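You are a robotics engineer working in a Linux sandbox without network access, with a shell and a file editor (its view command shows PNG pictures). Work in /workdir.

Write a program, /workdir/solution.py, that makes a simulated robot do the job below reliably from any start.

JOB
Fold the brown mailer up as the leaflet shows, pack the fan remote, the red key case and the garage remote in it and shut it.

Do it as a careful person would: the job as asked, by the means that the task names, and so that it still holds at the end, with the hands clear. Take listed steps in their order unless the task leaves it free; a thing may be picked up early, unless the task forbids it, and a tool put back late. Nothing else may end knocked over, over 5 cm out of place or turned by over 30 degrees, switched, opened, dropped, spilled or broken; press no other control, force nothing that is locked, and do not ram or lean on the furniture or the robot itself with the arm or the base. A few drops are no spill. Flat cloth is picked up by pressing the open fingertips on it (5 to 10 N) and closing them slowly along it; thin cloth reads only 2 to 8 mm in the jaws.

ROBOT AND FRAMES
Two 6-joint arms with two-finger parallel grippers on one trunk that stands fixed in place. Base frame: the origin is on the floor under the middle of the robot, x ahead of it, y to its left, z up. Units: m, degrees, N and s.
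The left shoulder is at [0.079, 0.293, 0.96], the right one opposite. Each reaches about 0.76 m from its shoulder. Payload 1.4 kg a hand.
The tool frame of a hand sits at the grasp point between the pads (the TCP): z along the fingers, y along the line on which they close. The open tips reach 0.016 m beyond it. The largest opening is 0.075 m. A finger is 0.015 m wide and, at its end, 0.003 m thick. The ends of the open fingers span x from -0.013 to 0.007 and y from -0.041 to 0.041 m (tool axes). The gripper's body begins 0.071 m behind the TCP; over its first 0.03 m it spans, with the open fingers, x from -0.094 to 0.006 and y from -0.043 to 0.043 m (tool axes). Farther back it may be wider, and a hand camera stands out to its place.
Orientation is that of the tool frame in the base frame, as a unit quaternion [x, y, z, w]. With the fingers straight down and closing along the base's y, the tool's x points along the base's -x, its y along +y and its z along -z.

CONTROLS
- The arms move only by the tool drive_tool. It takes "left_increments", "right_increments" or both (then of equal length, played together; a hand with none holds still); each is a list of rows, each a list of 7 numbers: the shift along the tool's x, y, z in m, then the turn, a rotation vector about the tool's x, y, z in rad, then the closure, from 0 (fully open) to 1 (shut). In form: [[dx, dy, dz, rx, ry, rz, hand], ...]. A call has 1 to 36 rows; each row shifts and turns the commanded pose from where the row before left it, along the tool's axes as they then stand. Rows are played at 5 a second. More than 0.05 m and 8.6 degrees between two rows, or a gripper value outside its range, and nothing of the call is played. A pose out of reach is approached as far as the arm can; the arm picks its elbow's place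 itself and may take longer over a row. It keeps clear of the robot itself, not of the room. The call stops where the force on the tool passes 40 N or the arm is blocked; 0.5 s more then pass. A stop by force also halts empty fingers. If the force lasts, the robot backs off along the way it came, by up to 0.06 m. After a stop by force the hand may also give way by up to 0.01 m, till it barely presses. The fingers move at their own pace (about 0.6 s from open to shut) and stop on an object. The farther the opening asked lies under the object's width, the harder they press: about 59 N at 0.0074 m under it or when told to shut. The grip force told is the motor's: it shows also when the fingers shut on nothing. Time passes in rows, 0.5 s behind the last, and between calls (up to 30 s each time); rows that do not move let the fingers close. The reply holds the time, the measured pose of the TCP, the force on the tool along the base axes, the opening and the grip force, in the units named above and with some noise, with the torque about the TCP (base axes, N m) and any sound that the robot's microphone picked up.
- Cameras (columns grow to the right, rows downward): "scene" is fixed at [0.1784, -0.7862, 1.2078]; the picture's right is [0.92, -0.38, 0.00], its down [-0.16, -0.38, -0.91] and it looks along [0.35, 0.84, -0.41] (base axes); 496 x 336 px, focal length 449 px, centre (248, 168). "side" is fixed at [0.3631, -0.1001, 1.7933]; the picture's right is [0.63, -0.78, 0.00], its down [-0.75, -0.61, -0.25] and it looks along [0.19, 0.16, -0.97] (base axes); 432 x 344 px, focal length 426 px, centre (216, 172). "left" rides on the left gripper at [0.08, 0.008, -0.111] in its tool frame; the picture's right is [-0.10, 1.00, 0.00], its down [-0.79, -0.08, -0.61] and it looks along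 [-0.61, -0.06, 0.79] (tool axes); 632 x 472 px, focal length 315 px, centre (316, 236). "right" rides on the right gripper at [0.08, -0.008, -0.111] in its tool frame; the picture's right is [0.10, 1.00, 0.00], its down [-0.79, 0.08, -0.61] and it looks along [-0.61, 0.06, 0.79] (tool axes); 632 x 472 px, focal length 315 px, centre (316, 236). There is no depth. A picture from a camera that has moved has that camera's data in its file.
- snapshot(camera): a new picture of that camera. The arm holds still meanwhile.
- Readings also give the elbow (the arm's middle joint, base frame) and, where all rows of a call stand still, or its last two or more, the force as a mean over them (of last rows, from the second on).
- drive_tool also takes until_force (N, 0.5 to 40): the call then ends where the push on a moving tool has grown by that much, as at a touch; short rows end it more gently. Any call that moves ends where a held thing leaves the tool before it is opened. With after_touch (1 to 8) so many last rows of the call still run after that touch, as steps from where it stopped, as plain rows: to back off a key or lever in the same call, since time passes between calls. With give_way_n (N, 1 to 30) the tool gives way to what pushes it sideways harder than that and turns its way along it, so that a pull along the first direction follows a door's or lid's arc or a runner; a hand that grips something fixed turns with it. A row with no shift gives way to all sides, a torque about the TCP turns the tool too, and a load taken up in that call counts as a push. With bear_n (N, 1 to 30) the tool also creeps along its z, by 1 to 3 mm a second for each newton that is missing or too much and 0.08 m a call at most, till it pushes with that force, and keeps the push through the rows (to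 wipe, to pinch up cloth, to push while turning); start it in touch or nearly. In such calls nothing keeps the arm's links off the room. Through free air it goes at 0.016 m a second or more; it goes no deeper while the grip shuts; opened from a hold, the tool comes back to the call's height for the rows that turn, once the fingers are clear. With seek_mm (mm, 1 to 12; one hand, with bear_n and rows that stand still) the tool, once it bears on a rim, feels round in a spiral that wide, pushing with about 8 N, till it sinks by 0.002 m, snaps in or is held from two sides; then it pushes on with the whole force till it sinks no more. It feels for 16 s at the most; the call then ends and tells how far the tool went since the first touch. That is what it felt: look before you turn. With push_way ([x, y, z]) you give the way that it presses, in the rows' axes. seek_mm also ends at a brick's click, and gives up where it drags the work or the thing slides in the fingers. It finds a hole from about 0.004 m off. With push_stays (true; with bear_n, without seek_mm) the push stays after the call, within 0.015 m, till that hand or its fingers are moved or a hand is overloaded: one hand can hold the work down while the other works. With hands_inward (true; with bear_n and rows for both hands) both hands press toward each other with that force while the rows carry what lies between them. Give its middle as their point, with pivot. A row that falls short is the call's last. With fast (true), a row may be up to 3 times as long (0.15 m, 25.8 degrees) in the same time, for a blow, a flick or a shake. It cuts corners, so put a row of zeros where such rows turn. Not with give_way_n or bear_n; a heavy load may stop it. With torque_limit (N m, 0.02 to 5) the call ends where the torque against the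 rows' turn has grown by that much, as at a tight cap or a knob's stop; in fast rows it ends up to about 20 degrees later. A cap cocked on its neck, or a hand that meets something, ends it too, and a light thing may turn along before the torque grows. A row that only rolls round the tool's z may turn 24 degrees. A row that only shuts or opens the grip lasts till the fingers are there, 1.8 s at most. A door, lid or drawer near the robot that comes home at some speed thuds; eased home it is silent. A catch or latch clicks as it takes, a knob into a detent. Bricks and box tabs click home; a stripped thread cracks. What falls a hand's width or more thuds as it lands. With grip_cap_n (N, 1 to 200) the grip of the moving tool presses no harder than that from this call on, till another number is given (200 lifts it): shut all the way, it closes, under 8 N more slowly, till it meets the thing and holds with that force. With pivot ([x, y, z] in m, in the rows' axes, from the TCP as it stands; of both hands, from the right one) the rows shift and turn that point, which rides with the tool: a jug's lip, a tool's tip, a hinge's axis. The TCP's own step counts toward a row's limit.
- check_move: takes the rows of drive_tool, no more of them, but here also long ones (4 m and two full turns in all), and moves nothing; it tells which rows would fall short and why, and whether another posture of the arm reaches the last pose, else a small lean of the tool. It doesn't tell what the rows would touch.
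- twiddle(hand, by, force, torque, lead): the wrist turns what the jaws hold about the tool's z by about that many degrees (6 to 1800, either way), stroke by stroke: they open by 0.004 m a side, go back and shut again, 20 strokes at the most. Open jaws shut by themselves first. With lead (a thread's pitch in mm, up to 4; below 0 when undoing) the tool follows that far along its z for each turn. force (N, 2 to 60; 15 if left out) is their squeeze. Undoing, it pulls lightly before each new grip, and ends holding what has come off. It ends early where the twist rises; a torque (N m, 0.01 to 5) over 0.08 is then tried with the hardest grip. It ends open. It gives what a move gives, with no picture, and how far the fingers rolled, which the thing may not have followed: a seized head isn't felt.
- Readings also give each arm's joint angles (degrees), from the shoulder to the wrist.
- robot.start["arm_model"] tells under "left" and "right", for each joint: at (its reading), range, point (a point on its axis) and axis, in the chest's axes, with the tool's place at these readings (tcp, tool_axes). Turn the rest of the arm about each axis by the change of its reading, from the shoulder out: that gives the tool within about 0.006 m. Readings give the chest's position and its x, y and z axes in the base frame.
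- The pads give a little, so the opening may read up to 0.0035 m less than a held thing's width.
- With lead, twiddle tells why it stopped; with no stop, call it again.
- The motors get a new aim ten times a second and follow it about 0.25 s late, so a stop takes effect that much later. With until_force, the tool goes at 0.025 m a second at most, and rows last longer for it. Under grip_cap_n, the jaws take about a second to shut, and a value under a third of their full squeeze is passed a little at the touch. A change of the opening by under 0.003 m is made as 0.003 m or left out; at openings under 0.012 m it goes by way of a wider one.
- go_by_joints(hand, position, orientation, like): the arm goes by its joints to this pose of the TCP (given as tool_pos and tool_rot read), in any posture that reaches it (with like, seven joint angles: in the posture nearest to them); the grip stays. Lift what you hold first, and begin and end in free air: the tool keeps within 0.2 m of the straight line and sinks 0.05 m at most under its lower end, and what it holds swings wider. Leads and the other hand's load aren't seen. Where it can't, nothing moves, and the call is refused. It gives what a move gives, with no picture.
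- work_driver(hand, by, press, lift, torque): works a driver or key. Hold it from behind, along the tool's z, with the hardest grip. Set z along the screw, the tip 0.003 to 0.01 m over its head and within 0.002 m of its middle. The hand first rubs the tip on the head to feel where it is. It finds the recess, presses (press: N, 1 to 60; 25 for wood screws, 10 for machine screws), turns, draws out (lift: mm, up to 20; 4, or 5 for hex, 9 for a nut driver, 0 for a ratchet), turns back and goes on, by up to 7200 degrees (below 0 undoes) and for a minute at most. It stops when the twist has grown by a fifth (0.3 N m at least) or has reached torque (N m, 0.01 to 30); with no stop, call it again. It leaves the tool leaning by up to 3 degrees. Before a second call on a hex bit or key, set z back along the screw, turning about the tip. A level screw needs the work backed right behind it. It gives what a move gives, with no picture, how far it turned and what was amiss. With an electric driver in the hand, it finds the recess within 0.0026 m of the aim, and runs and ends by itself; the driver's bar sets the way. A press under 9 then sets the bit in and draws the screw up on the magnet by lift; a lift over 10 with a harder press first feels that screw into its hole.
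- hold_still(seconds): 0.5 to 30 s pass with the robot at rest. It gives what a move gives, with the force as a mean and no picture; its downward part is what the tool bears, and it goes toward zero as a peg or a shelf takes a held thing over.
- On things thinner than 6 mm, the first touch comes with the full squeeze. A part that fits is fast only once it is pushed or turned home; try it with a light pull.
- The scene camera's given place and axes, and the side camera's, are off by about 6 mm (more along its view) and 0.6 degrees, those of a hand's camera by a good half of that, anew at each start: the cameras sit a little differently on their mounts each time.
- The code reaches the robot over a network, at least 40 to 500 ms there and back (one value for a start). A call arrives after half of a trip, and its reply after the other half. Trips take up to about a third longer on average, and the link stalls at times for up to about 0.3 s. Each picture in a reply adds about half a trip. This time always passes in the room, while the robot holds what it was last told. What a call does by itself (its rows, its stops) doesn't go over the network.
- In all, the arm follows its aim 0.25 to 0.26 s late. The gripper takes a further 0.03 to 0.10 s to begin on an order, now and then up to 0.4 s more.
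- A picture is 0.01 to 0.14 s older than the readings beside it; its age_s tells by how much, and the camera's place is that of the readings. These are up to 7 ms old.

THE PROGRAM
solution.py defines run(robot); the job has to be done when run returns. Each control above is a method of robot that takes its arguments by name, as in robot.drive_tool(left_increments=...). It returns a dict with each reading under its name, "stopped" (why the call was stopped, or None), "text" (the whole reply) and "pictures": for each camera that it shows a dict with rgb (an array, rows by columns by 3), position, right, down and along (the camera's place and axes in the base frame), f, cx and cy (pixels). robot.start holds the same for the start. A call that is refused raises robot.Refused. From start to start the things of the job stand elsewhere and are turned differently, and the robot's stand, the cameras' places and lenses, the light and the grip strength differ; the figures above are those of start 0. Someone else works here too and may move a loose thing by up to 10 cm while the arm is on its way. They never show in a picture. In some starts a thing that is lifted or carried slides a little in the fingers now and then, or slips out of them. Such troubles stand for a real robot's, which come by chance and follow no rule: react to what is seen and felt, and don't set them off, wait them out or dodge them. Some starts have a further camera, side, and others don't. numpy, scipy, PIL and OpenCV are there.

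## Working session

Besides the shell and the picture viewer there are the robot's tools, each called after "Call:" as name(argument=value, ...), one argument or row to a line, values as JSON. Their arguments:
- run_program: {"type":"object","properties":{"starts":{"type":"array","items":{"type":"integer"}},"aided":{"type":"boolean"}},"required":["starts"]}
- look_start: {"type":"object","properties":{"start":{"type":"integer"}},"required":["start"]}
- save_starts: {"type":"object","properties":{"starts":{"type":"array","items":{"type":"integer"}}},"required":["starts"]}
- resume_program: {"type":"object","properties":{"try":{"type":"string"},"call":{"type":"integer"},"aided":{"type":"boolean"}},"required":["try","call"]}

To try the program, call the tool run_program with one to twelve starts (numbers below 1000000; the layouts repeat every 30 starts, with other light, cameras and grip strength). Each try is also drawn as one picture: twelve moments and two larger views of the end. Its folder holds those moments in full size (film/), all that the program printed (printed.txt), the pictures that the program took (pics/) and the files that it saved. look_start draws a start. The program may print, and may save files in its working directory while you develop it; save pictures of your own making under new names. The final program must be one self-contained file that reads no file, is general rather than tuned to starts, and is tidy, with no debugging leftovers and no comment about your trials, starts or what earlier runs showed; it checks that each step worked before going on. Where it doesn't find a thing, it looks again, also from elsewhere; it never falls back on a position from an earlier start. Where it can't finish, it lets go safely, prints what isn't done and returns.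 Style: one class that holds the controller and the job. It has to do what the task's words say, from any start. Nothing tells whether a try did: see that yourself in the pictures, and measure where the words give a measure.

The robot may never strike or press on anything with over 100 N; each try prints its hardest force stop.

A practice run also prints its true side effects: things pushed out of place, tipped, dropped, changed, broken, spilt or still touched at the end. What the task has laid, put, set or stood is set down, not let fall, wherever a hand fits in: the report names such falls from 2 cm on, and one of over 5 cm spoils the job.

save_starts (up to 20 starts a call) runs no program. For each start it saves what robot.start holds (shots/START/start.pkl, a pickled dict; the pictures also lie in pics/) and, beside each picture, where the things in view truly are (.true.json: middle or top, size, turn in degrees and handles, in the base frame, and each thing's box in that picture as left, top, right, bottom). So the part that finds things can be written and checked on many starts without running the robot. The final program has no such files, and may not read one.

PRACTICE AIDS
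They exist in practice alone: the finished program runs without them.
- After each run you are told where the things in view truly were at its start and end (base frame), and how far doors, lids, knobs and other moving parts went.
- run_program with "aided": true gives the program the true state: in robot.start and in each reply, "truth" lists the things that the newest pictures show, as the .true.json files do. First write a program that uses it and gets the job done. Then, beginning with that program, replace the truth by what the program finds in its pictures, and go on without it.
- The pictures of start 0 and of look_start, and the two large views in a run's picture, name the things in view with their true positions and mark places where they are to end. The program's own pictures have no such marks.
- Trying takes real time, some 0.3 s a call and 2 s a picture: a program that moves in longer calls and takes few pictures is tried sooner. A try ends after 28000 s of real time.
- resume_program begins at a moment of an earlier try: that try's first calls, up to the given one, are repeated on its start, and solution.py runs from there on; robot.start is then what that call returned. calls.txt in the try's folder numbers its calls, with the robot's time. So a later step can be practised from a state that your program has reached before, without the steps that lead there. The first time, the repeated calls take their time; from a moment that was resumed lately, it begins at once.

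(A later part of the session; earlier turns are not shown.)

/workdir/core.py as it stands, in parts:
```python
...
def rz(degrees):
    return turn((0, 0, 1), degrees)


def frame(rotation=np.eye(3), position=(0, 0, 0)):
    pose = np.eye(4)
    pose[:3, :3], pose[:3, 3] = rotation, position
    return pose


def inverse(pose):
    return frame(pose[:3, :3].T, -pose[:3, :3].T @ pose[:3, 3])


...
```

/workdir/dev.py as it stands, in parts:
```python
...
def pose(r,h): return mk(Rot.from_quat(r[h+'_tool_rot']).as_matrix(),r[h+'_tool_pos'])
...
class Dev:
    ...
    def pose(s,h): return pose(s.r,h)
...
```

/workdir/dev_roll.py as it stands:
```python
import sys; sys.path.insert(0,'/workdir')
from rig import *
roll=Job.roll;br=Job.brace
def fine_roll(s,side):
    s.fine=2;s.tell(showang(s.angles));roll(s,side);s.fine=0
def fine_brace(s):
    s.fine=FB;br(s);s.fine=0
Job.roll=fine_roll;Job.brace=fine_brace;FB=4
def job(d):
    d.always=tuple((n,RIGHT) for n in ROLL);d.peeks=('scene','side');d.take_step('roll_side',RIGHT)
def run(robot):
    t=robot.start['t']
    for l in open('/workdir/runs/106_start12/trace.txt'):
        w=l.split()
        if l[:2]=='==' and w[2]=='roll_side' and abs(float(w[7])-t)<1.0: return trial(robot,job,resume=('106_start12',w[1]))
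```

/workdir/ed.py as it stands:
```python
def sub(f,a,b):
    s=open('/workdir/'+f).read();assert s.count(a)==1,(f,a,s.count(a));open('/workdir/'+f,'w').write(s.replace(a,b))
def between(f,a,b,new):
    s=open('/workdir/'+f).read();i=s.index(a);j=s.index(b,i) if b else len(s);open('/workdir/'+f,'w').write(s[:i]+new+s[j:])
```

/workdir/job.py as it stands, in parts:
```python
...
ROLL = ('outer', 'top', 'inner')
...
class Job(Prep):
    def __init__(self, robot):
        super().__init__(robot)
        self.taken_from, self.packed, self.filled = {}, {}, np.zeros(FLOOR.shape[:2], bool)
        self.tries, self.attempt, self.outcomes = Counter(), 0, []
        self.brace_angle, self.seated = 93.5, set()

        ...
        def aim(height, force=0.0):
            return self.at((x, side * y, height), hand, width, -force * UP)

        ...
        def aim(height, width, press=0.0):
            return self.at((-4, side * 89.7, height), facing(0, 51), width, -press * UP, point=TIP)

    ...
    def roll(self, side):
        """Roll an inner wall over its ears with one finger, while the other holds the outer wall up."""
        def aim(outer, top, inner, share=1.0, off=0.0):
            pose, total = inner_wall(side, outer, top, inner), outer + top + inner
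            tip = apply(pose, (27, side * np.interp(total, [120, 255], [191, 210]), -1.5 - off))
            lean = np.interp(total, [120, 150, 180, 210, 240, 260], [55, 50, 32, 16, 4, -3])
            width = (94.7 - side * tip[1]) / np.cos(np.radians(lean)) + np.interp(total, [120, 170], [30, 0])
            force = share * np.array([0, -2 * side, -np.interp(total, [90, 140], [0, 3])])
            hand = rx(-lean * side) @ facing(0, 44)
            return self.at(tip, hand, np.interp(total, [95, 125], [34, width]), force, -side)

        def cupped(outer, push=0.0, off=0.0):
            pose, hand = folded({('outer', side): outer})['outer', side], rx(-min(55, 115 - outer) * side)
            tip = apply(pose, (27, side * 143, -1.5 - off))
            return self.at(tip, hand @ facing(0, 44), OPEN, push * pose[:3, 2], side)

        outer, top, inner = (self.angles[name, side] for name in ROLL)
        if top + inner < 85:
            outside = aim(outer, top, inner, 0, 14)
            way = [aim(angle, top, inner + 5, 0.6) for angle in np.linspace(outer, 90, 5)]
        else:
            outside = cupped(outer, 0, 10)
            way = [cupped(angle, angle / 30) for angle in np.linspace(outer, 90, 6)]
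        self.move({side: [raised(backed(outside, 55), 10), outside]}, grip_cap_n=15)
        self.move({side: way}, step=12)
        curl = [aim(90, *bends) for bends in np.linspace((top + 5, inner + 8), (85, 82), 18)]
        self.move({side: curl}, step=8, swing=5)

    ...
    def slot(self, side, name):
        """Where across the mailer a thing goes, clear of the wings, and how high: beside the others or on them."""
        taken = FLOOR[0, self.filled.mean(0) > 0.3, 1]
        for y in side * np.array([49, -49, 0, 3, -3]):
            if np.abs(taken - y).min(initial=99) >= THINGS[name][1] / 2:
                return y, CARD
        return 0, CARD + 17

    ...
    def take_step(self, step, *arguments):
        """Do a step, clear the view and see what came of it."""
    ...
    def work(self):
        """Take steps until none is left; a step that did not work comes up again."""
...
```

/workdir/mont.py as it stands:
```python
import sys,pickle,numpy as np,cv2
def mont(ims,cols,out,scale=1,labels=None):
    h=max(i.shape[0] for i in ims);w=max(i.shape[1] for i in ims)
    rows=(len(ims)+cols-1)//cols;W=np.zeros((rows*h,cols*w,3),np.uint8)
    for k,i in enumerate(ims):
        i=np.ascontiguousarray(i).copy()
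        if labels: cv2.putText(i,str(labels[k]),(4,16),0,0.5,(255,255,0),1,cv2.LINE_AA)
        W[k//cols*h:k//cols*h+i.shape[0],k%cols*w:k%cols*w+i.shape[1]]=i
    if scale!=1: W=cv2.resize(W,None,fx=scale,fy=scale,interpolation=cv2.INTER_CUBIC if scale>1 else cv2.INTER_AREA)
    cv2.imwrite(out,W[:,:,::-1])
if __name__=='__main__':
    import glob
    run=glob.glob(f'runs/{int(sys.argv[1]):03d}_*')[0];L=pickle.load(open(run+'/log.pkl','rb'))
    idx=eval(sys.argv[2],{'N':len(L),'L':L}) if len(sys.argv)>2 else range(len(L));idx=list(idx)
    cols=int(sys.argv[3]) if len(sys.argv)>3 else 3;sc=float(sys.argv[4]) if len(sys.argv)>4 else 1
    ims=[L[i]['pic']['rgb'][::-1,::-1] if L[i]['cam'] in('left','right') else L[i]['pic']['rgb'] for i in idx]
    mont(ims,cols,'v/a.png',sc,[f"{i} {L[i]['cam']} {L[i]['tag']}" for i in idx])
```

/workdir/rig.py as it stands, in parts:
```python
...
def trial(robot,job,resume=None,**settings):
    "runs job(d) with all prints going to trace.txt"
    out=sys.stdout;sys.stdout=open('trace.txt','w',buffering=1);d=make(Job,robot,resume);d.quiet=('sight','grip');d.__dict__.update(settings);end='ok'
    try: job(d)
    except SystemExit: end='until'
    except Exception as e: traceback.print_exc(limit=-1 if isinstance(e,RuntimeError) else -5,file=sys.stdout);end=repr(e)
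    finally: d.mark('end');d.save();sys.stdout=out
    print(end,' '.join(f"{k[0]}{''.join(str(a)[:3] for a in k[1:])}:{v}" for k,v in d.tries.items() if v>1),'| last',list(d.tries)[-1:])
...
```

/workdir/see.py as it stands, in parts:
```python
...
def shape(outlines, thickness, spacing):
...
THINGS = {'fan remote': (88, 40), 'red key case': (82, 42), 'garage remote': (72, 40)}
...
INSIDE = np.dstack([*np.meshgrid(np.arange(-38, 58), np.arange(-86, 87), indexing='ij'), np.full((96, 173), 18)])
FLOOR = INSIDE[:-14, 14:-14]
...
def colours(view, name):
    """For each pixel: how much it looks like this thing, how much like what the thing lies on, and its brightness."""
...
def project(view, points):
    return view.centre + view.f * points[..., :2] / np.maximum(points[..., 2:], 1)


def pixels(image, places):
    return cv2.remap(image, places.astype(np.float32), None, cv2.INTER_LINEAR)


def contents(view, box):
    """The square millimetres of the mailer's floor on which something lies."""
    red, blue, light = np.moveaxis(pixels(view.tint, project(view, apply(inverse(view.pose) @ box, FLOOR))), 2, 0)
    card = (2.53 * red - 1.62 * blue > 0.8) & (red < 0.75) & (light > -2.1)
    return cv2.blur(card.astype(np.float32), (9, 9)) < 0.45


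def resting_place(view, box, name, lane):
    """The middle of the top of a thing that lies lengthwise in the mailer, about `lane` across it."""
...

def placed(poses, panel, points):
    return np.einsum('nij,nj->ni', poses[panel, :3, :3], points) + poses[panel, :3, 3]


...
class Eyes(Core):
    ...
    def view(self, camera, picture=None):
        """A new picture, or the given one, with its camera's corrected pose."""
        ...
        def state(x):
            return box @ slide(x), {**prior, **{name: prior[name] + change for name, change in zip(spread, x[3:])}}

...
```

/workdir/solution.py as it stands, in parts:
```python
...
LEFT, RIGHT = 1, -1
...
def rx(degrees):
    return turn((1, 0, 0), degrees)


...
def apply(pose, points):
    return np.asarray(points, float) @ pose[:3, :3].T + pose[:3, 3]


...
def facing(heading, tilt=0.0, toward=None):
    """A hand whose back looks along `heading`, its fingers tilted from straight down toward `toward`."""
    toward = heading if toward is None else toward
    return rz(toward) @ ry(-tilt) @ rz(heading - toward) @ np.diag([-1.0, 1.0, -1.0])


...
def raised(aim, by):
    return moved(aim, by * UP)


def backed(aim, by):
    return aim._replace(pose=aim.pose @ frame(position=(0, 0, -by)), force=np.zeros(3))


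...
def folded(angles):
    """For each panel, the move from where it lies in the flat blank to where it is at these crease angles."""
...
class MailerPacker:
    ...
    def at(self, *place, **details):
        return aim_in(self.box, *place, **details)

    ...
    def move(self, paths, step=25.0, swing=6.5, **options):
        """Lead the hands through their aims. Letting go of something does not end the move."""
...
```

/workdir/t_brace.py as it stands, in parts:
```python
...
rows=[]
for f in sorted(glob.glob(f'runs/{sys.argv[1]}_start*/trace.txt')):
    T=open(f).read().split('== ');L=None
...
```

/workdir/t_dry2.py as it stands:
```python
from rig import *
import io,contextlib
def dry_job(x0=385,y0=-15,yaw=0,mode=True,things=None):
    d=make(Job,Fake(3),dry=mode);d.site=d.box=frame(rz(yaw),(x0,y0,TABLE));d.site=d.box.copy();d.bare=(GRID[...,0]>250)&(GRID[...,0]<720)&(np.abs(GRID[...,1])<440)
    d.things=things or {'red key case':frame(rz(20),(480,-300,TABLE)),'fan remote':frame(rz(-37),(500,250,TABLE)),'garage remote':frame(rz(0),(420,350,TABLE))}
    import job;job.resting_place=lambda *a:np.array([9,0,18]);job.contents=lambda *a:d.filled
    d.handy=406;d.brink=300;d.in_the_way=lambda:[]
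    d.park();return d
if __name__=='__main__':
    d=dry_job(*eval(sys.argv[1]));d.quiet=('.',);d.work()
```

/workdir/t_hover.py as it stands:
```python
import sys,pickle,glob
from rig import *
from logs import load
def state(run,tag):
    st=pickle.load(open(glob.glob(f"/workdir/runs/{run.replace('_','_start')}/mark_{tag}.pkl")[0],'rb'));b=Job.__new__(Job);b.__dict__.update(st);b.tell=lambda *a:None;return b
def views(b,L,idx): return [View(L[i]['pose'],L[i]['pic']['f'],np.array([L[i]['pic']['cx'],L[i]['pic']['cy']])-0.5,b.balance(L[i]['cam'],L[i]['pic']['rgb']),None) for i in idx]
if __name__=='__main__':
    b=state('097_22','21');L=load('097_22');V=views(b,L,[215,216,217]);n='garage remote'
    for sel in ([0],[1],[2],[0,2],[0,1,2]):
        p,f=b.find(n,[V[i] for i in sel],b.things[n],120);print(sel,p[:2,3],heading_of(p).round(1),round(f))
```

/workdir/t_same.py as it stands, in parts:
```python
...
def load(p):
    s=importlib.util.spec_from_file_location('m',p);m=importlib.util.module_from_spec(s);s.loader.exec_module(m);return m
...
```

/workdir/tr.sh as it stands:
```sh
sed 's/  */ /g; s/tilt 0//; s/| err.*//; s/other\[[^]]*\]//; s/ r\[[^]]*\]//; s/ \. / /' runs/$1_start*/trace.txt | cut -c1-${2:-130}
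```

View /workdir/v/a.png

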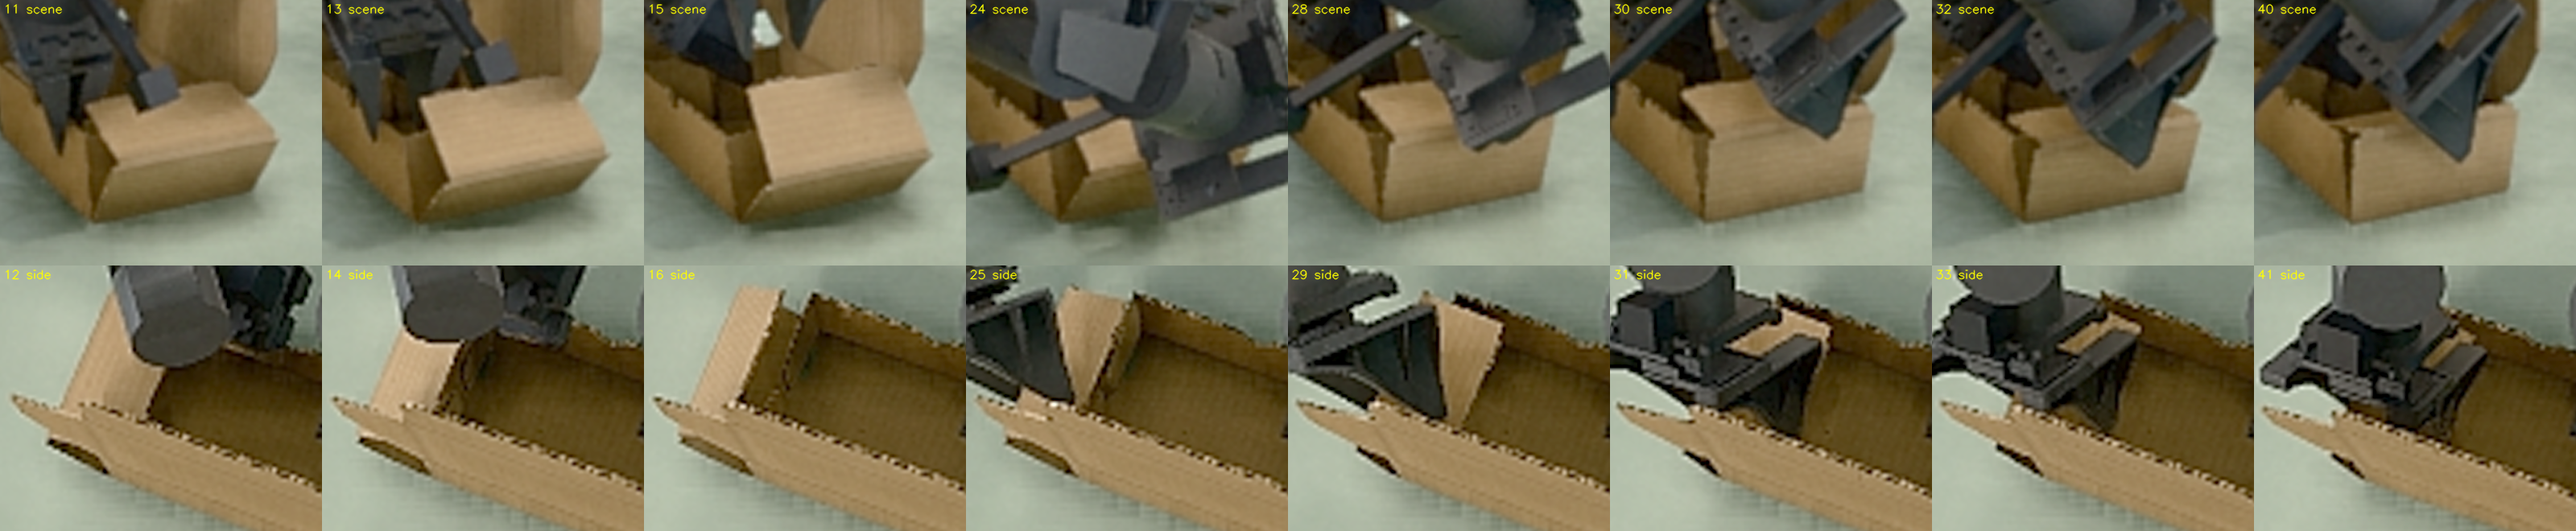

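```bash
cd /workdir && python - <<'E'
from ed import *
between('job.py',"            pose, hand = folded({('outer', side): outer})","        self.move({side: [raised(backed(outside",'''            pose, lean = folded({('outer', side): outer})['outer', side], np.interp(outer, [55, 90], [55, 45])
            tip = apply(pose, (27, side * 141, -1.5 - off))
            return self.at(tip, rx(-lean * side) @ facing(0, 44), 58 + off, push * pose[:3, 2], side)

        outer, top, inner = (self.angles[name, side] for name in ROLL)
        if top + inner < 62:
            outside = aim(outer, top, inner, 0, 14)
            way = [aim(angle, top, inner + 5, 0.6) for angle in np.linspace(outer, 90, 5)]
        else:
            outside = cupped(outer, 0, 10)
            way = [cupped(angle, angle / 16) for angle in np.linspace(outer, 93, 6)]
''')
sub('job.py',"""        curl = [aim(90, *bends) for bends in np.linspace((top + 5, inner + 8), (85, 82), 18)]
""","""        curl = [aim(90, *bends) for bends in np.linspace((min(top + 5, 22), min(inner + 8, 42)), (85, 82), 18)]
""")
sub('dev_roll.py',"FB=4","FB=0")
E
cp dev_roll.py solution.py
```

```text
(no output)
```

Call:
resume_program(
  try="106_start12",
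  call=645,
  aided=true,
)

```text
start 12: the program ran to its end; ended at 1354 s after 26 calls; force stops 0; side effects: none; picture: runs/112_start12/film.png
truly, at the start (base frame, m): brown mailer middle [0.441, -0.063, 0.741], turned -179.0 degrees; fan remote middle [0.345, 0.188, 0.748], turned 146.0 degrees; brown mailer inside top [0.441, -0.067, 0.743], turned -179.0 degrees; red key case middle [0.285, -0.38, 0.748], turned -51.0 degrees; garage remote middle [0.392, 0.319, 0.748], turned -47.0 degrees; brown mailer right back ear middle [0.327, -0.155, 0.741], turned to 0.0 degrees (shut 90.0, open 0.0); brown mailer right wall top middle [0.281, -0.067, 0.741], turned to 0.0 degrees (shut 90.0, open 0.0); brown mailer right outer wall middle [0.316, -0.066, 0.741], turned to -0.0 degrees (shut 90.0, open 0.0); brown mailer right inner wall middle [0.247, -0.067, 0.741], turned to 0.0 degrees (shut 90.0, open 0.0); brown mailer right lid wing middle [0.34, -0.245, 0.741], turned to 0.0 degrees (shut 90.0, open 0.0); brown mailer right front ear middle [0.323, 0.024, 0.741], turned to -0.0 degrees (shut 90.0, open 0.0); brown mailer back wall middle [0.443, -0.153, 0.741], turned to -0.0 degrees (shut 90.0, open 0.0); brown mailer lid middle [0.446, -0.242, 0.741], turned to -0.0 degrees (shut 90.0, open 0.0); brown mailer front wall middle [0.439, 0.027, 0.741], turned to 0.0 degrees (shut 90.0, open 0.0); brown mailer tuck flap middle [0.448, -0.327, 0.741], turned to -0.0 degrees (shut 90.0, open 0.0); brown mailer left back ear middle [0.56, -0.149, 0.741], turned to 0.0 degrees (shut 90.0, open 0.0)
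truly, at the end (base frame, m): brown mailer middle [0.399, -0.014, 0.741], turned -91.0 degrees; fan remote middle [0.481, 0.284, 0.748], turned 59.0 degrees; brown mailer inside top [0.403, -0.014, 0.743], turned -91.0 degrees; red key case middle [0.285, -0.38, 0.748], turned -51.0 degrees; garage remote middle [0.392, 0.319, 0.748], turned -47.0 degrees; brown mailer left inner wall middle [0.401, 0.133, 0.825], turned to 20.8 degrees (shut 90.0, open 0.0); brown mailer right inner wall middle [0.397, -0.134, 0.814], turned to 57.3 degrees (shut 90.0, open 0.0); brown mailer right wall top middle [0.397, -0.154, 0.788], turned to 31.3 degrees (shut 90.0, open 0.0); brown mailer left wall top middle [0.401, 0.122, 0.793], turned to 1.3 degrees (shut 90.0, open 0.0); brown mailer right front ear middle [0.346, -0.104, 0.781], turned to 87.3 degrees (shut 90.0, open 0.0); brown mailer right outer wall middle [0.397, -0.13, 0.763], turned to 43.1 degrees (shut 90.0, open 0.0); brown mailer left front ear middle [0.348, 0.072, 0.781], turned to 100.4 degrees (shut 90.0, open 0.0); brown mailer left outer wall middle [0.401, 0.1, 0.766], turned to 50.2 degrees (shut 90.0, open 0.0); brown mailer right back ear middle [0.448, -0.105, 0.781], turned to 88.4 degrees (shut 90.0, open 0.0); brown mailer right lid wing middle [0.515, -0.121, 0.847], turned to 0.5 degrees (shut 90.0, open 0.0); brown mailer left back ear middle [0.451, 0.076, 0.781], turned to 88.3 degrees (shut 90.0, open 0.0)
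truly, parts that move: brown mailer right back ear turns from 90 (shut) to 0 (open) degrees: 0 at the start, 0 to 88.4 on the way, 88.4 at the end; brown mailer right wall top turns from 90 (shut) to 0 (open) degrees: 0 at the start, 0 to 39 on the way, 31.3 at the end; brown mailer right outer wall turns from 90 (shut) to 0 (open) degrees: -0 at the start, -0 to 54.7 on the way, 43.1 at the end; brown mailer right inner wall turns from 90 (shut) to 0 (open) degrees: 0 at the start, 0 to 71.4 on the way, 57.3 at the end; brown mailer right lid wing turns from 90 (shut) to 0 (open) degrees: 0 at the start, 0 to 1.2 on the way, 0.5 at the end; brown mailer right front ear turns from 90 (shut) to 0 (open) degrees: -0 at the start, -0 to 89.5 on the way, 87.3 at the end; brown mailer back wall turns from 90 (shut) to 0 (open) degrees: -0 at the start, -0 to 92.3 on the way, 61 at the end; brown mailer lid turns from 90 (shut) to 0 (open) degrees: -0 at the start, -0.4 to -0 on the way, -0.3 at the end
ok drag:6 lift_back:4 lift_front:2 lift_side-1:2 lift_side1:2 roll_side-1:2 | last [('roll_side', -1)]
```

```bash
cd /workdir && cp old/c15b/solution_run102.py solution.py; sh tr.sh 112
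```

```text
== 25 roll_side -1 call 645 t 0 real 0
 662 [3] t1327 q251 [402. -10.] -0 *FW59 *BW92 LFE100 LBE88 LO50(-3) LI21 RI56(+5) 
roll_side: the front and back walls do not stand upright
 670 [6] t1345 q379 [401. -10.] -1 *FW59 LFE100 LBE88 LO50 LI21 *RFE87 *RBE88 *RO43 *RT31(-4) *RI57(+4) ~BW61 
== end call 671 t 1353.3 real 63
```

```bash
cd /workdir && python - <<'E'
from ed import *
sub('job.py',"= 93.5, set()","= 92.9, set()")
sub('dev_roll.py',";d.take_step('roll_side',RIGHT)",";d.until=lambda d,step:d.angles['outer',RIGHT]>80 or d.tries[step]>4;d.work()")
E
cp dev_roll.py solution.py
```

```text
(no output)
```

Call:
resume_program(
  try="106_start12",
  call=645,
  aided=true,
)

```text
start 12: the program ran to its end; ended at 1583 s after 187 calls; force stops 0; side effects: none; picture: runs/113_start12/film.png
truly, at the start (base frame, m): brown mailer middle [0.441, -0.063, 0.741], turned -179.0 degrees; fan remote middle [0.345, 0.188, 0.748], turned 146.0 degrees; brown mailer inside top [0.441, -0.067, 0.743], turned -179.0 degrees; red key case middle [0.285, -0.38, 0.748], turned -51.0 degrees; garage remote middle [0.392, 0.319, 0.748], turned -47.0 degrees; brown mailer right back ear middle [0.327, -0.155, 0.741], turned to 0.0 degrees (shut 90.0, open 0.0); brown mailer right wall top middle [0.281, -0.067, 0.741], turned to 0.0 degrees (shut 90.0, open 0.0); brown mailer right outer wall middle [0.316, -0.066, 0.741], turned to -0.0 degrees (shut 90.0, open 0.0); brown mailer right inner wall middle [0.247, -0.067, 0.741], turned to 0.0 degrees (shut 90.0, open 0.0); brown mailer right lid wing middle [0.34, -0.245, 0.741], turned to 0.0 degrees (shut 90.0, open 0.0); brown mailer right front ear middle [0.323, 0.024, 0.741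], turned to -0.0 degrees (shut 90.0, open 0.0); brown mailer back wall middle [0.443, -0.153, 0.741], turned to -0.0 degrees (shut 90.0, open 0.0); brown mailer lid middle [0.446, -0.242, 0.741], turned to -0.0 degrees (shut 90.0, open 0.0); brown mailer front wall middle [0.439, 0.027, 0.741], turned to 0.0 degrees (shut 90.0, open 0.0); brown mailer tuck flap middle [0.448, -0.327, 0.741], turned to -0.0 degrees (shut 90.0, open 0.0); brown mailer left back ear middle [0.56, -0.149, 0.741], turned to 0.0 degrees (shut 90.0, open 0.0)
truly, at the end (base frame, m): brown mailer middle [0.409, -0.004, 0.741], turned -85.0 degrees; fan remote middle [0.481, 0.284, 0.748], turned 59.0 degrees; brown mailer inside top [0.413, -0.004, 0.743], turned -85.0 degrees; red key case middle [0.285, -0.38, 0.748], turned -51.0 degrees; garage remote middle [0.392, 0.319, 0.748], turned -47.0 degrees; brown mailer left inner wall middle [0.395, 0.162, 0.808], turned to 20.5 degrees (shut 90.0, open 0.0); brown mailer left wall top middle [0.396, 0.143, 0.78], turned to 1.1 degrees (shut 90.0, open 0.0); brown mailer left lid wing middle [0.464, 0.106, 0.863], turned to 0.1 degrees (shut 90.0, open 0.0); brown mailer right wall top middle [0.416, -0.094, 0.805], turned to 90.2 degrees (shut 90.0, open 0.0); brown mailer right lid wing middle [0.481, -0.104, 0.863], turned to 1.2 degrees (shut 90.0, open 0.0); brown mailer left outer wall middle [0.399, 0.115, 0.76], turned to 35.2 degrees (shut 90.0, open 0.0); brown mailer left front ear middle [0.369, 0.078, 0.772], turned to 100.6 degrees (shut 90.0, open 0.0); brown mailer right outer wall middle [0.417, -0.097, 0.773], turned to 89.6 degrees (shut 90.0, open 0.0); brown mailer right inner wall middle [0.416, -0.09, 0.773], turned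 to 89.1 degrees (shut 90.0, open 0.0); brown mailer left back ear middle [0.435, 0.089, 0.773], turned to 89.0 degrees (shut 90.0, open 0.0); brown mailer tuck flap middle [0.477, 0.002, 0.947], turned to -1.2 degrees (shut 90.0, open 0.0)
truly, parts that move: brown mailer right back ear turns from 90 (shut) to 0 (open) degrees: 0 at the start, 0 to 87.7 on the way, 87.7 at the end; brown mailer right wall top turns from 90 (shut) to 0 (open) degrees: 0 at the start, 0 to 91 on the way, 90.2 at the end; brown mailer right outer wall turns from 90 (shut) to 0 (open) degrees: -0 at the start, -0 to 90.5 on the way, 89.6 at the end; brown mailer right inner wall turns from 90 (shut) to 0 (open) degrees: 0 at the start, 0 to 125.5 on the way, 89.1 at the end; brown mailer right lid wing turns from 90 (shut) to 0 (open) degrees: 0 at the start, 0 to 1.2 on the way, 1.2 at the end; brown mailer right front ear turns from 90 (shut) to 0 (open) degrees: -0 at the start, -0 to 90.2 on the way, 89.5 at the end; brown mailer back wall turns from 90 (shut) to 0 (open) degrees: -0 at the start, -0 to 90.3 on the way, 87.7 at the end; brown mailer lid turns from 90 (shut) to 0 (open) degrees: -0 at the start, -0.3 to -0 on the way, -0.3 at the end
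until drag:6 lift_back:4 lift_front:2 lift_side-1:2 lift_side1:2 roll_side-1:4 | last [('roll_side', -1)]
```

```bash
cd /workdir && cp old/c15b/solution_run102.py solution.py; sh tr.sh 113 | head -60
```

```text
== 26 roll_side -1 call 645 t 0 real 0
 663 [3] t1329 q243 [412. -5.] 3 *FW59 *BW90 LFE100 LBE84 LO23(+5) LI21 RT37 
roll_side: the front and back walls do not stand upright
 671 [6] t1347 q386 [410. -5.] 3 *FW57 LFE100 LBE83 LO35 LI21 *RFE87 *RBE88 *RO46 *RT37(-6) *RI68(+5) ~BW61 
== 27 roll_side -1 call 672 t 1356.5 real 64
 691 [12] t1388 q262 [410. -5.] 3 *FW89 *BW88 LFE102 LBE89 LO35(-4) LI21 RI57(+10) 
 692 FW90 BW88 LID-1 TF-1 LFE100 LBE89 LO30 LT3 LI23 LW-1 RFE89 RBE89 RO44 RT25 RI68
 695 [15] r tip[ -11 -153 88] e[-4 -1 -1] F[ 1 -2 3] w68.2 g0 : LO35 RO43.0 RT31.3 RI57.3 d[ 0. -0.] 0 
 698 [17] r tip[ 32 -119 55] e[ 1 1 -2] F[-1 -1 4] w68.2 g0 : LO35 RO48.2 RT35.9 RI66.3 d[-1. 0.] 0 
 701 [19] r tip[ 33 -98 75] e[ 2 11 10] F[ 1 -1 -3] w59.4 g0 : LO35 RO69.9 RT35.9 RI66.4 d[-1. 0.] 0 
 704 [21] r tip[ 30 -78 85] e[-1 15 13] F[-1 -2 -7] w59.4 g1 : LO35 RO90.4 RT35.9 RI66.4 d[-1. 1.] 0 
 707 [23] r tip[ 34 -71 83] e[3 4 9] F[-1 -7 0] w59.5 g2 : LO35 RO90.4 RT35.9 RI66.4 d[1. 3.] 1 
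 710 [25] r tip[ 16 -84 50] e[-15 -1 -17] F[-1 -1 -3] w53.4 g1 : LO35 RO70.8 RT40.3 RI75.0 d[1. 3.] 1 
 713 [27] r tip[ 17 -81 49] e[-14 -3 -16] F[ 1 -1 -2] w47.8 g1 : LO35 RO76.2 RT41.5 RI78.4 d[1. 3.] 1 
 716 [29] r tip[ 18 -77 49] e[-13 -1 -12] F[ 0 -2 -1] w47.8 g1 : LO35 RO80.2 RT39.7 RI80.2 d[1. 3.] 1 
 719 [31] r tip[ 19 -72 46] e[-12 3 -8] F[-4 -2 3] w47.8 g2 : LO35 RO85.8 RT33.1 RI87.4 d[1. 3.] 1 
 722 [33] r tip[ 21 -72 39] e[-10 3 -10] F[-2 -2 -0] w46.6 g0 : LO35 RO84.2 RT30.1 RI102.3 d[2. 4.] 2 
 725 [35] r tip[ 21 -72 33] e[-10 5 -9] F[-2 -2 2] w41.1 g0 : LO35 RO86.3 RT34.6 RI105.7 d[2. 4.] 2 
 728 [37] r tip[ 22 -72 28] e[-9 6 -7] F[-2 -2 2] w36.8 g0 : LO35 RO87.6 RT36.9 RI110.6 d[2. 4.] 2 
 731 [39] r tip[ 23 -76 23] e[-8 6 -7] F[-3 -2 3] w28.2 g0 : LO35 RO89.1 RT39.7 RI117.9 d[2. 4.] 2 
 734 [41] r tip[ 23 -78 19] e[-8 7 -5] F[-4 -3 2] w21.9 g1 : LO35 RO90.1 RT41.9 RI124.0 d[2. 4.] 2 
 738 [43] squeezed r tip[ 25 -85 16] e[-7 8 -7] F[-5 -7 8] w10.2 g38 : LO35 RO90.5 RT57.8 RI121.6 d[2. 4.] 2 
 743 [45] press 16 r tip[ 25 -84 14] e[-7 5 -4] F[-1 0 16] w9.9 g0 : LO35 RO90.1 RT65.9 RI113.1 d[2. 4.] 2 
 746 [47] press 23 r tip[ 22 -85 10] e[-10 4 -7] F[-1 2 23] w9.9 g1 : LO35 RO89.7 RT80.2 RI99.7 d[2. 4.] 2 
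 749 [49] press 30 r tip[ 18 -86 4] e[-14 3 -14] F[-0 1 27] w9.8 g0 : LO35 RO89.7 RT81.8 RI98.5 d[2. 4.] 2 
 752 [51] press 35 r tip[ 17 -85 2] e[-15 4 -16] F[-0 -0 30] w9.8 g0 : LO35 RO89.6 RT89.7 RI90.7 d[2. 4.] 2 
 755 [53] press 30 r tip[ 18 -84 3] e[-14 5 -14] F[ 0 1 27] w13.8 g0 : LO35 RO89.5 RT89.7 RI89.7 d[2. 4.] 2 
 758 [55] press 30 r tip[ 18 -86 3] e[-14 3 -15] F[ 0 -0 28] w8.8 g40 : LO35 RO89.9 RT90.6 RI89.9 d[2. 4.] 2 
 761 [57] press 30 r tip[ 18 -84 3] e[-14 5 -14] F[-1 1 26] w13.6 g0 : LO35 RO89.5 RT90.3 RI89.0 d[2. 4.] 2 
 764 [59] press 35 r tip[ 16 -84 2] e[-16 5 -16] F[ 2 -1 31] w10.9 g1 : LO35 RO89.8 RT90.3 RI89.0 d[2. 4.] 2 
 768 [61] squeezed r tip[ 25 -84 15] e[-7 9 -8] F[-5 -8 7] w9.8 g43 : LO35 RO90.4 RT90.6 RI89.9 d[3. 5.] 2 
 773 [63] press 16 r tip[ 23 -84 10] e[-9 5 -7] F[-1 -1 16] w11.0 g0 : LO35 RO90.4 RT88.2 RI92.2 d[2. 5.] 2 
 776 [65] press 23 r tip[ 21 -84 9] e[-11 5 -9] F[-1 0 23] w11.0 g1 : LO35 RO90.4 RT88.7 RI91.6 d[2. 5.] 2 
 779 [67] press 30 r tip[ 15 -85 2] e[-16 4 -16] F[-0 -0 27] w11.0 g1 : LO35 RO90.4 RT88.7 RI91.6 d[2. 5.] 2 
 782 [69] press 35 r tip[ 15 -85 1] e[-17 4 -17] F[ 1 0 31] w11.0 g0 : LO35 RO90.4 RT88.7 RI91.6 d[2. 5.] 2 
 785 [71] press 30 r tip[ 15 -84 2] e[-17 5 -15] F[-1 0 28] w14.1 g0 : LO35 RO89.6 RT89.3 RI90.7 d[2. 5.] 2 
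 788 [73] press 30 r tip[ 15 -84 2] e[-17 5 -16] F[-2 -3 28] w8.8 g41 : LO35 RO90.2 RT90.0 RI90.5 d[2. 5.] 2 
 791 [75] press 30 r tip[ 16 -84 3] e[-16 5 -15] F[ 0 -1 27] w13.8 g0 : LO35 RO89.5 RT89.7 RI89.6 d[2. 5.] 2 
 794 [77] press 35 r tip[ 15 -85 1] e[-17 4 -17] F[-1 -1 30] w9.9 g2 : LO35 RO90.1 RT90.2 RI89.8 d[2. 5.] 2 
 798 [79] squeezed r tip[ 24 -84 14] e[-8 9 -9] F[-5 -7 7] w9.6 g44 : LO35 RO90.4 RT90.1 RI90.4 d[3. 5.] 2 
 803 [81] press 16 r tip[ 22 -84 10] e[-10 5 -7] F[-1 1 16] w9.9 g0 : LO35 RO89.7 RT89.5 RI90.9 d[3. 5.] 2 
 806 [83] press 23 r tip[ 20 -84 9] e[-12 5 -9] F[-1 -0 24] w10.1 g1 : LO35 RO89.6 RT89.8 RI90.6 d[3. 5.] 2 
 809 [85] press 30 r tip[ 15 -86 2] e[-17 3 -15] F[-2 -1 27] w10.1 g0 : LO35 RO89.6 RT89.8 RI90.6 d[3. 5.] 2 
 812 [87] press 35 r tip[ 14 -86 1] e[-18 3 -16] F[-1 -1 30] w10.1 g0 : LO35 RO89.6 RT89.8 RI90.6 d[3. 5.] 2 
 815 [89] press 30 r tip[ 15 -84 3] e[-17 5 -15] F[-1 1 26] w13.9 g0 : LO35 RO89.5 RT89.7 RI89.6 d[3. 5.] 2 
 818 [91] press 30 r tip[ 15 -86 3] e[-17 3 -15] F[-1 -0 27] w8.6 g41 : LO35 RO90.0 RT90.6 RI89.9 d[3. 5.] 2 
 821 [93] press 30 r tip[ 15 -84 3] e[-17 5 -14] F[-1 1 26] w13.6 g0 : LO35 RO89.5 RT90.4 RI89.0 d[3. 5.] 2 
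 824 [95] press 35 r tip[ 13 -84 1] e[-18 5 -16] F[-1 -1 30] w10.9 g1 : LO35 RO89.9 RT90.4 RI89.0 d[3. 5.] 2 
 831 [97] t1574 q421 [411. 1.] 5 *FW90 LFE101 LBE89(-4) LO35 LI20 *RFE90(+16) *RO90 *RT90(-34) *RI89(-49) ~BW88 ~RBE102 
== end call 832 t 1582.3 real 405
```

```bash
cd /workdir; sed -n '/^def colours/,/^def project/p' see.py; cat > t_in3.py <<'E'
from t_hover import *
from mont import mont
import re
ims=[];names=[];show=eval(sys.argv[2]) if len(sys.argv)>2 else None
for f in sorted(glob.glob(f'runs/{sys.argv[1]}_start*')):
    run=f[5:].replace('start','');T=open(f+'/trace.txt').read();M=re.findall(r' (\d+) inbox (\w+ \w+(?: case)?) (\d+)',T)
    if not M: continue
    L=load(run);before=np.zeros(FLOOR.shape[:2],bool);out=[]
    for call,name,n in M:
        i=max(i for i,e in enumerate(L) if e['call']<=int(call) and e['cam']=='right');b=state(run,L[i]['tag']);box=next(e['look']['after'][0] for e in L[i::-1] if 'look' in e)
        v,=views(b,L,[i]);tr={t['name']:t for e in L[:i+1] for t in e['truth']};P=lambda n:frame(rz(tr[n]['yaw']+90),np.array(tr[n]['centre'])*1000)
        true=(inverse(P('brown mailer'))@P(name))[:3,3];filled=contents(v,box)
        if filled.sum()>=before.sum()+1300:
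            lane=np.median(FLOOR[filled&~before][:,1]);p=resting_place(v,box,name,lane);e=(p-true)[:2];out.append(f'{name[:3]} {true[:2].round()} e{e.round()}')
            if np.abs(e).max()>7 or (show and run in show):
                pl=project(v,apply(inverse(v.pose)@box,INSIDE)).astype(np.float32);im=cv2.remap(L[i]['pic']['rgb'],pl[...,0],pl[...,1],cv2.INTER_LINEAR)
                fo=np.dstack([pixels(colours(v,o),pl)[...,0] for o in THINGS]);fl=np.zeros(im.shape,np.uint8);fl[:-14,14:-14]=filled[...,None]*200
                ims.append(np.vstack([(255*(im/255)**.6).astype(np.uint8)[::-1,::-1],(fo*255).astype(np.uint8)[::-1,::-1],fl[::-1,::-1]]));names.append(run+name[:3])
        before=filled
    print(run,*out)
mont(ims,8,'v/a.png',1.3,names)
E
python t_in3.py '10[0136]' "['106_3']" | sed 's/\. / /g; s/\.\]/]/g; s/  */ /g'
```

```text
def colours(view, name):
    """For each pixel: how much it looks like this thing, how much like what the thing lies on, and its brightness."""
    red, blue, light = np.moveaxis(view.tint, 2, 0)
    warmth, purple = ramp(2.53 * red - 1.62 * blue, 0.2, 0.8), 0.54 * red + 0.84 * blue
    foreign, dark = ramp(purple, 0.04, 0.12), ramp(light, -0.7, -1.2)
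    if name == 'mailer':
        own = warmth * ramp(red, 0.8, 0.6) * ramp(purple, 0.2, 0.1)
        ground = (1 - warmth) * (1 - foreign) * (1 - dark)
    elif name == 'red key case':
        own, ground = ramp(purple, 0.08, 0.22) * ramp(red, 0.2, 0.35), ramp(purple, 0.16, 0.06) * (1 - dark)
    else:
        if name == 'fan remote':
            foreign = ramp(purple + 0.15 * np.maximum(light, 0), 0.04, 0.11)
            own = foreign * ramp(light, -0.6, -0.2)
        else:
            own = np.maximum(dark, foreign * ramp(light, 0.1, -0.2))
        own, ground = own * ramp(red, 0.4, 0.25), (1 - foreign) * (1 - dark)
    return np.dstack([own, ground, light]).astype(np.float32)


def project(view, points):
100_10 red [ 8 -52] e[0 2] fan [ 9 54] e[-0 2] gar [12 6] e[-2 1]
100_11 red [ 8 -53] e[-1 2] fan [ 9 54] e[1 2] gar [11 11] e[0 4]
100_17 red [ 7 -52] e[-1 -0] fan [11 55] e[-3 -2] gar [ 7 10] e[0 3]
100_18 red [ 6 -50] e[-0 1] fan [10 52] e[-1 0] gar [4 7] e[-0 2]
100_20 red [ 4 -51] e[-1 3] fan [10 53] e[-3 4] gar [12 11] e[-1 4]
100_4 red [ 10 -52] e[-3 2] fan [ 6 54] e[0 1] gar [10 10] e[-1 4]
100_6 red [ 1 -51] e[2 1] fan [ 9 53] e[1 0] gar [11 9] e[-2 3]
100_7 red [ 7 -50] e[-1 1] fan [ 6 51] e[1 2] gar [13 5] e[0 4]
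101_16 red [ 12 -49] e[-3 1] fan [ 7 53] e[-0 2] gar [10 8] e[-2 3]
101_19 red [ 5 -49] e[-1 1] fan [ 4 50] e[ 3 -1] gar [7 4] e[0 2]
101_21 red [ 7 -49] e[-1 2] fan [ 7 50] e[0 1] gar [14 4] e[-1 2]
101_23 red [ -6 -51] e[2 5] fan [ 7 52] e[7 3] gar [8 5] e[5 5]
101_24 red [ 6 -50] e[-2 2] fan [ 4 50] e[1 2] gar [6 4] e[0 3]
101_25 red [ 9 -49] e[-25 1] fan [ 9 51] e[-1 1] gar [11 3] e[-1 4]
101_26 red [ 8 -47] e[-1 2] fan [ 8 51] e[-1 3] gar [11 7] e[0 3]
101_27 red [ 4 -50] e[-22 2] fan [11 50] e[-4 1]
101_28 red [ 9 -50] e[-3 2] fan [ 7 50] e[0 2] gar [9 5] e[-1 3]
101_29 red [ 11 -48] e[-2 2] fan [ 7 48] e[-1 2] gar [5 1] e[0 3]
101_8 red [ 5 -50] e[-0 3] fan [ 9 51] e[-1 2] gar [12 5] e[1 3]
103_15 fan [ 0 48] e[3 1] red [-15 -45] e[-1 1] gar [14 2] e[-0 1]
103_19 fan [ 3 47] e[ 3 -1] red [ 3 -46] e[0 1] gar [18 -3] e[ -1 -10]
103_23 fan [ 2 49] e[6 5] red [ -1 -46] e[5 6] gar [12 2] e[5 7]
103_26 fan [ 2 49] e[7 4] red [ -1 -47] e[6 6] gar [2 7] e[8 6]
103_29 fan [-3 47] e[2 3] red [ 5 -49] e[-2 2] gar [ 4 -1] e[-0 4]
103_6 fan [ 4 49] e[1 1] red [ 2 -49] e[1 1] gar [5 1] e[-1 4]
103_9 fan [ 3 49] e[40 2] red [ -1 -48] e[-1 0] gar [11 2] e[1 6]
106_0 fan [-13 50] e[-0 1] red [ 3 -49] e[ 0 -0] gar [9 0] e[-1 2]
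106_15 fan [-13 51] e[1 2] red [ 4 -47] e[-1 1] gar [12 3] e[0 1]
106_23 fan [-9 52] e[7 4] red [ 6 -49] e[3 5] gar [8 1] e[5 6]
106_26 fan [-6 53] e[6 5] red [ 2 -48] e[5 7] gar [4 3] e[6 6]
106_27 fan [-10 54] e[-1 7] red [ 5 -48] e[-23 2] gar [ 3 -6] e[-1 20]
106_3 fan [-12 52] e[0 2] red [-1 -1] e[1 3]
```

View /workdir/v/a.png

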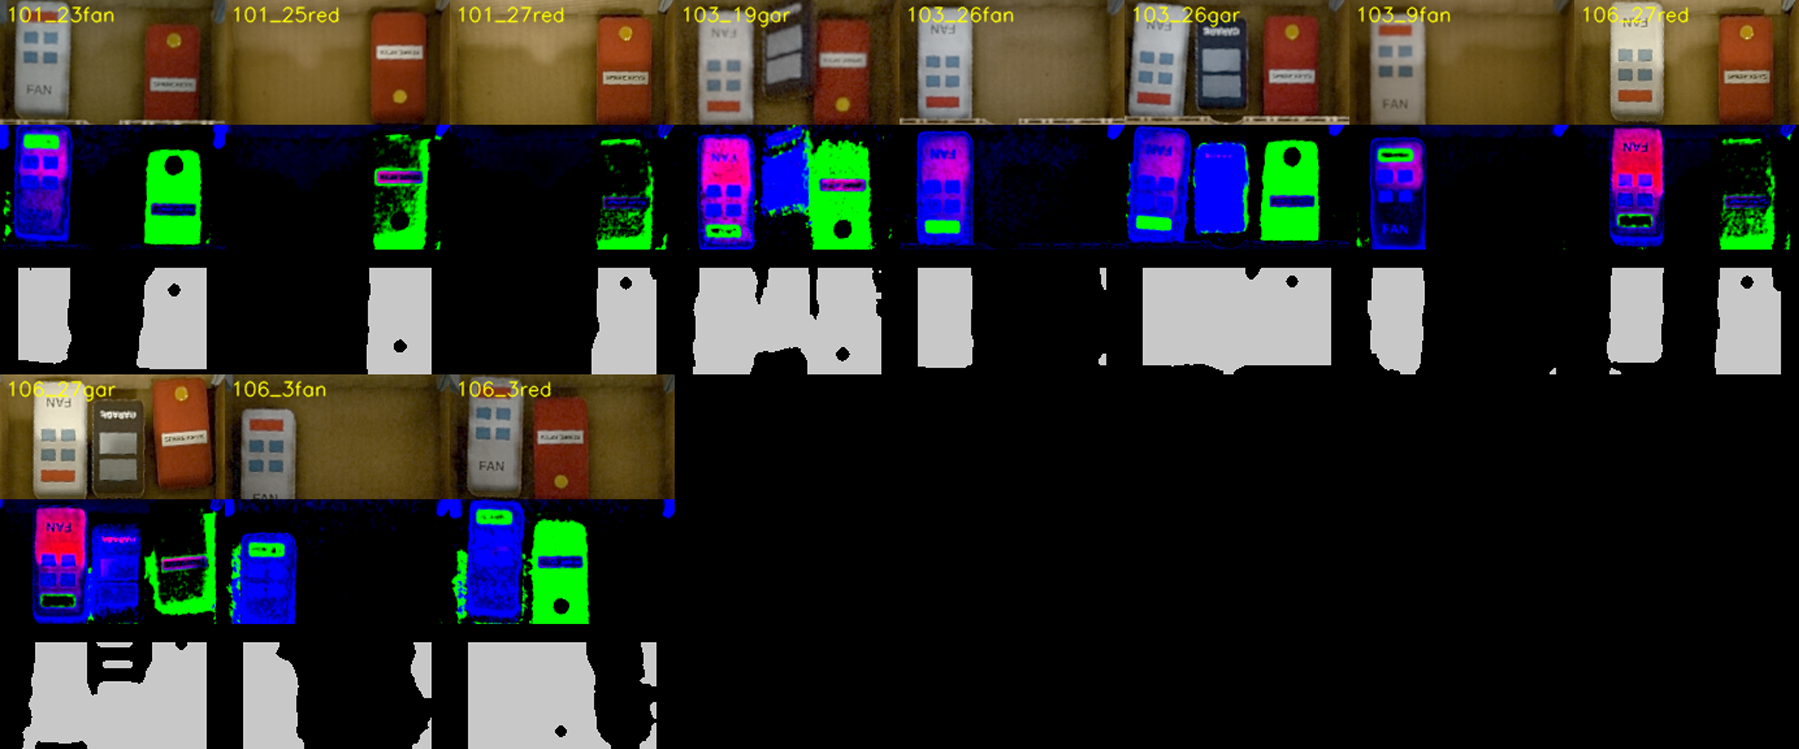

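```bash
cd /workdir && python - <<'E'
from ed import *
between('see.py',"def contents(","def placed(",'''def card_hued(red, blue):
    """Whether a colour is the card's, in the warm light inside the mailer."""
    return (2.53 * red - 1.62 * blue > 0.8) & (red < 0.75)


def contents(view, box):
    """The square millimetres of the mailer's floor on which something lies."""
    red, blue, light = np.moveaxis(pixels(view.tint, project(view, apply(inverse(view.pose) @ box, FLOOR))), 2, 0)
    return cv2.blur((card_hued(red, blue) & (light > -2.1)).astype(np.float32), (9, 9)) < 0.45


def resting_place(view, box, name, lane):
    """The middle of the top of a thing that lies lengthwise in the mailer, about `lane` across it."""
    places = project(view, apply(inverse(view.pose) @ box, INSIDE))
    red, blue, _ = np.moveaxis(pixels(view.tint, places), 2, 0)
    foreign = np.max([pixels(colours(view, other), places)[..., 0] for other in THINGS] + [~card_hued(red, blue)], 0)
    match = cv2.blur(foreign - 0.5, THINGS[name][::-1], borderType=cv2.BORDER_CONSTANT)
    possible = (np.abs(INSIDE[..., 0] - 2) < 62 - THINGS[name][0] / 2) & (np.abs(INSIDE[..., 1] - lane) < 15)
    return INSIDE[possible][match[possible].argmax()]


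''')
sub('job.py',"taken = FLOOR[0, self.filled.mean(0) > 0.3, 1]","taken = FLOOR[0, (self.filled.mean(0) > 0.3) & (np.abs(FLOOR[0, :, 1]) < 52), 1]")
E
python t_in3.py '10[0136]' | sed 's/\. / /g; s/\.\]/]/g; s/  */ /g; s/ \[[^]]*\]//g' | paste - - 
```

```text
100_10 red e[1 2] fan e[-0 2] gar e[-2 1]	100_11 red e[-1 2] fan e[1 1] gar e[0 4]
100_17 red e[-0 1] fan e[-1 -1] gar e[0 3]	100_18 red e[-0 2] fan e[0 0] gar e[-0 2]
100_20 red e[-1 3] fan e[-1 2] gar e[-1 4]	100_4 red e[-2 3] fan e[0 0] gar e[-1 4]
100_6 red e[2 1] fan e[ 1 -1] gar e[-2 3]	100_7 red e[-2 1] fan e[2 1] gar e[0 4]
101_16 red e[-1 1] fan e[1 1] gar e[-2 3]	101_19 red e[-1 1] fan e[ 3 -0] gar e[0 2]
101_21 red e[-1 2] fan e[0 0] gar e[-1 2]	101_23 red e[5 6] fan e[7 3] gar e[5 5]
101_24 red e[-2 3] fan e[1 2] gar e[0 3]	101_25 red e[-2 2] fan e[-0 -0] gar e[-1 4]
101_26 red e[-1 3] fan e[1 2] gar e[0 3]	101_27 red e[-1 3] fan e[-2 1]
101_28 red e[-1 3] fan e[0 1] gar e[-1 3]	101_29 red e[-1 3] fan e[-0 1] gar e[0 3]
101_8 red e[1 3] fan e[0 1] gar e[1 3]	103_15 fan e[3 0] red e[1 1] gar e[-0 1]
103_19 fan e[ 3 -0] red e[1 2] gar e[ -1 -10]	103_23 fan e[6 4] red e[6 6] gar e[5 7]
103_26 fan e[7 3] red e[7 5] gar e[8 6]	103_29 fan e[2 2] red e[0 2] gar e[-0 4]
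103_6 fan e[1 0] red e[1 2] gar e[-1 3]	103_9 fan e[1 1] red e[2 2] gar e[-3 16]
106_0 fan e[1 0] red e[0 1] gar e[-1 2]	106_15 fan e[1 1] red e[-1 2] gar e[0 1]
106_23 fan e[7 3] red e[4 5] gar e[5 6]	106_26 fan e[6 4] red e[5 7] gar e[6 6]
106_27 fan e[0 2] red e[-2 3] gar e[-1 20]	106_3 fan e[0 2] red e[2 3]
```

```bash
cd /workdir; cmp solution.py old/c15b/solution_run102.py && echo "solution.py = run 102 version"; grep -c card_hued see.py; mkdir -p old/c17b && cp core.py see.py prep.py job.py old/c17b/; python t_dry2.py "(410,-15,0)" | grep -c WARN; python build.py /tmp/built.py; wc -l /tmp/built.py; awk 'length>120' /tmp/built.py; cat dev_whole.py; cat sm.sh; cat ends.py
```

```text
solution.py = run 102 version
3
0
1819 lines, longest 120
1818 /tmp/built.py
import sys; sys.path.insert(0,'/workdir')
from rig import *
def run(robot): trial(robot,whole,peeks=1,until=lambda d,step:d.tries[step]>=(8 if step[0][:4] in('lift','drag','shif') else 6))
#!/bin/bash
# sm.sh run_start from to : one line per step (last look) + troubles
W=400 /workdir/tr.sh $1 $2 $3 | awk '/^==/{if(h)print h" =>"l; h=$2" "$3" "($4=="call"?"":$4); l=""; next} /^ [0-9]+ \[[0-9]+\] t/{sub(/^ [0-9]+ \[[0-9]+\] t[0-9]+/,""); sub(/\| err.*/,""); l=l $0; next} /^[a-z_]+:/{l=l" !"substr($0,index($0,":")+1,45)} /click/{l=l" CLICK"} END{if(h!~/^end/)print h" =>"l}' | cut -c1-${W:-190}
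"ends.py run : last look into the box and last overview, per start"
import sys,glob,json,cv2,numpy as np
from mont import mont
ims=[];lab=[]
for d in sorted(glob.glob(f'runs/{sys.argv[1]}_start*')):
    J=sorted(glob.glob(d+'/pics/*_right.json'),key=lambda f:int(f.split('/')[-1].split('_')[0]))
    inb=[f for f in J if (lambda p:abs(p['position'][1]+0.015)<0.07 and p['position'][2]>0.97 and abs(p['along'][1])<0.25 and 0.2<p['position'][0]<0.34)(json.load(open(f)))]
    rd=lambda f:cv2.imread(f[:-4]+'png')[::-1,::-1,::-1]
    g=lambda im:(255*(im/255.)**0.7).astype(np.uint8)
    a=rd(inb[-1])[205:385,190:430] if inb else np.zeros((180,240,3),np.uint8)
    S=sorted(glob.glob(d+'/pics/*_side.png'),key=lambda f:int(f.split('/')[-1].split('_')[0]))
    b=cv2.resize(cv2.imread(S[-1])[150:270,135:275,::-1],(210,180),interpolation=cv2.INTER_CUBIC) if S else cv2.resize(rd(J[-1])[170:,140:490],(210,180))
    ims.append(g(np.hstack([a,b])));lab.append(d.split('start')[1]+('' if S else ' no side'))
mont(ims,3,'v/a.png',1,lab)
```

```bash
cd /workdir && cat > solution.py <<'E'
import sys; sys.path.insert(0,'/workdir')
from rig import *
def run(robot):
    robot.start['pictures'].pop('side',None)
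    trial(robot,whole,peeks=1,until=lambda d,step:d.tries[step]>=(9 if step[0][:4] in('lift','drag','shif') else 7))
E
cp solution.py dev_noside2.py
```

```text
(no output)
```

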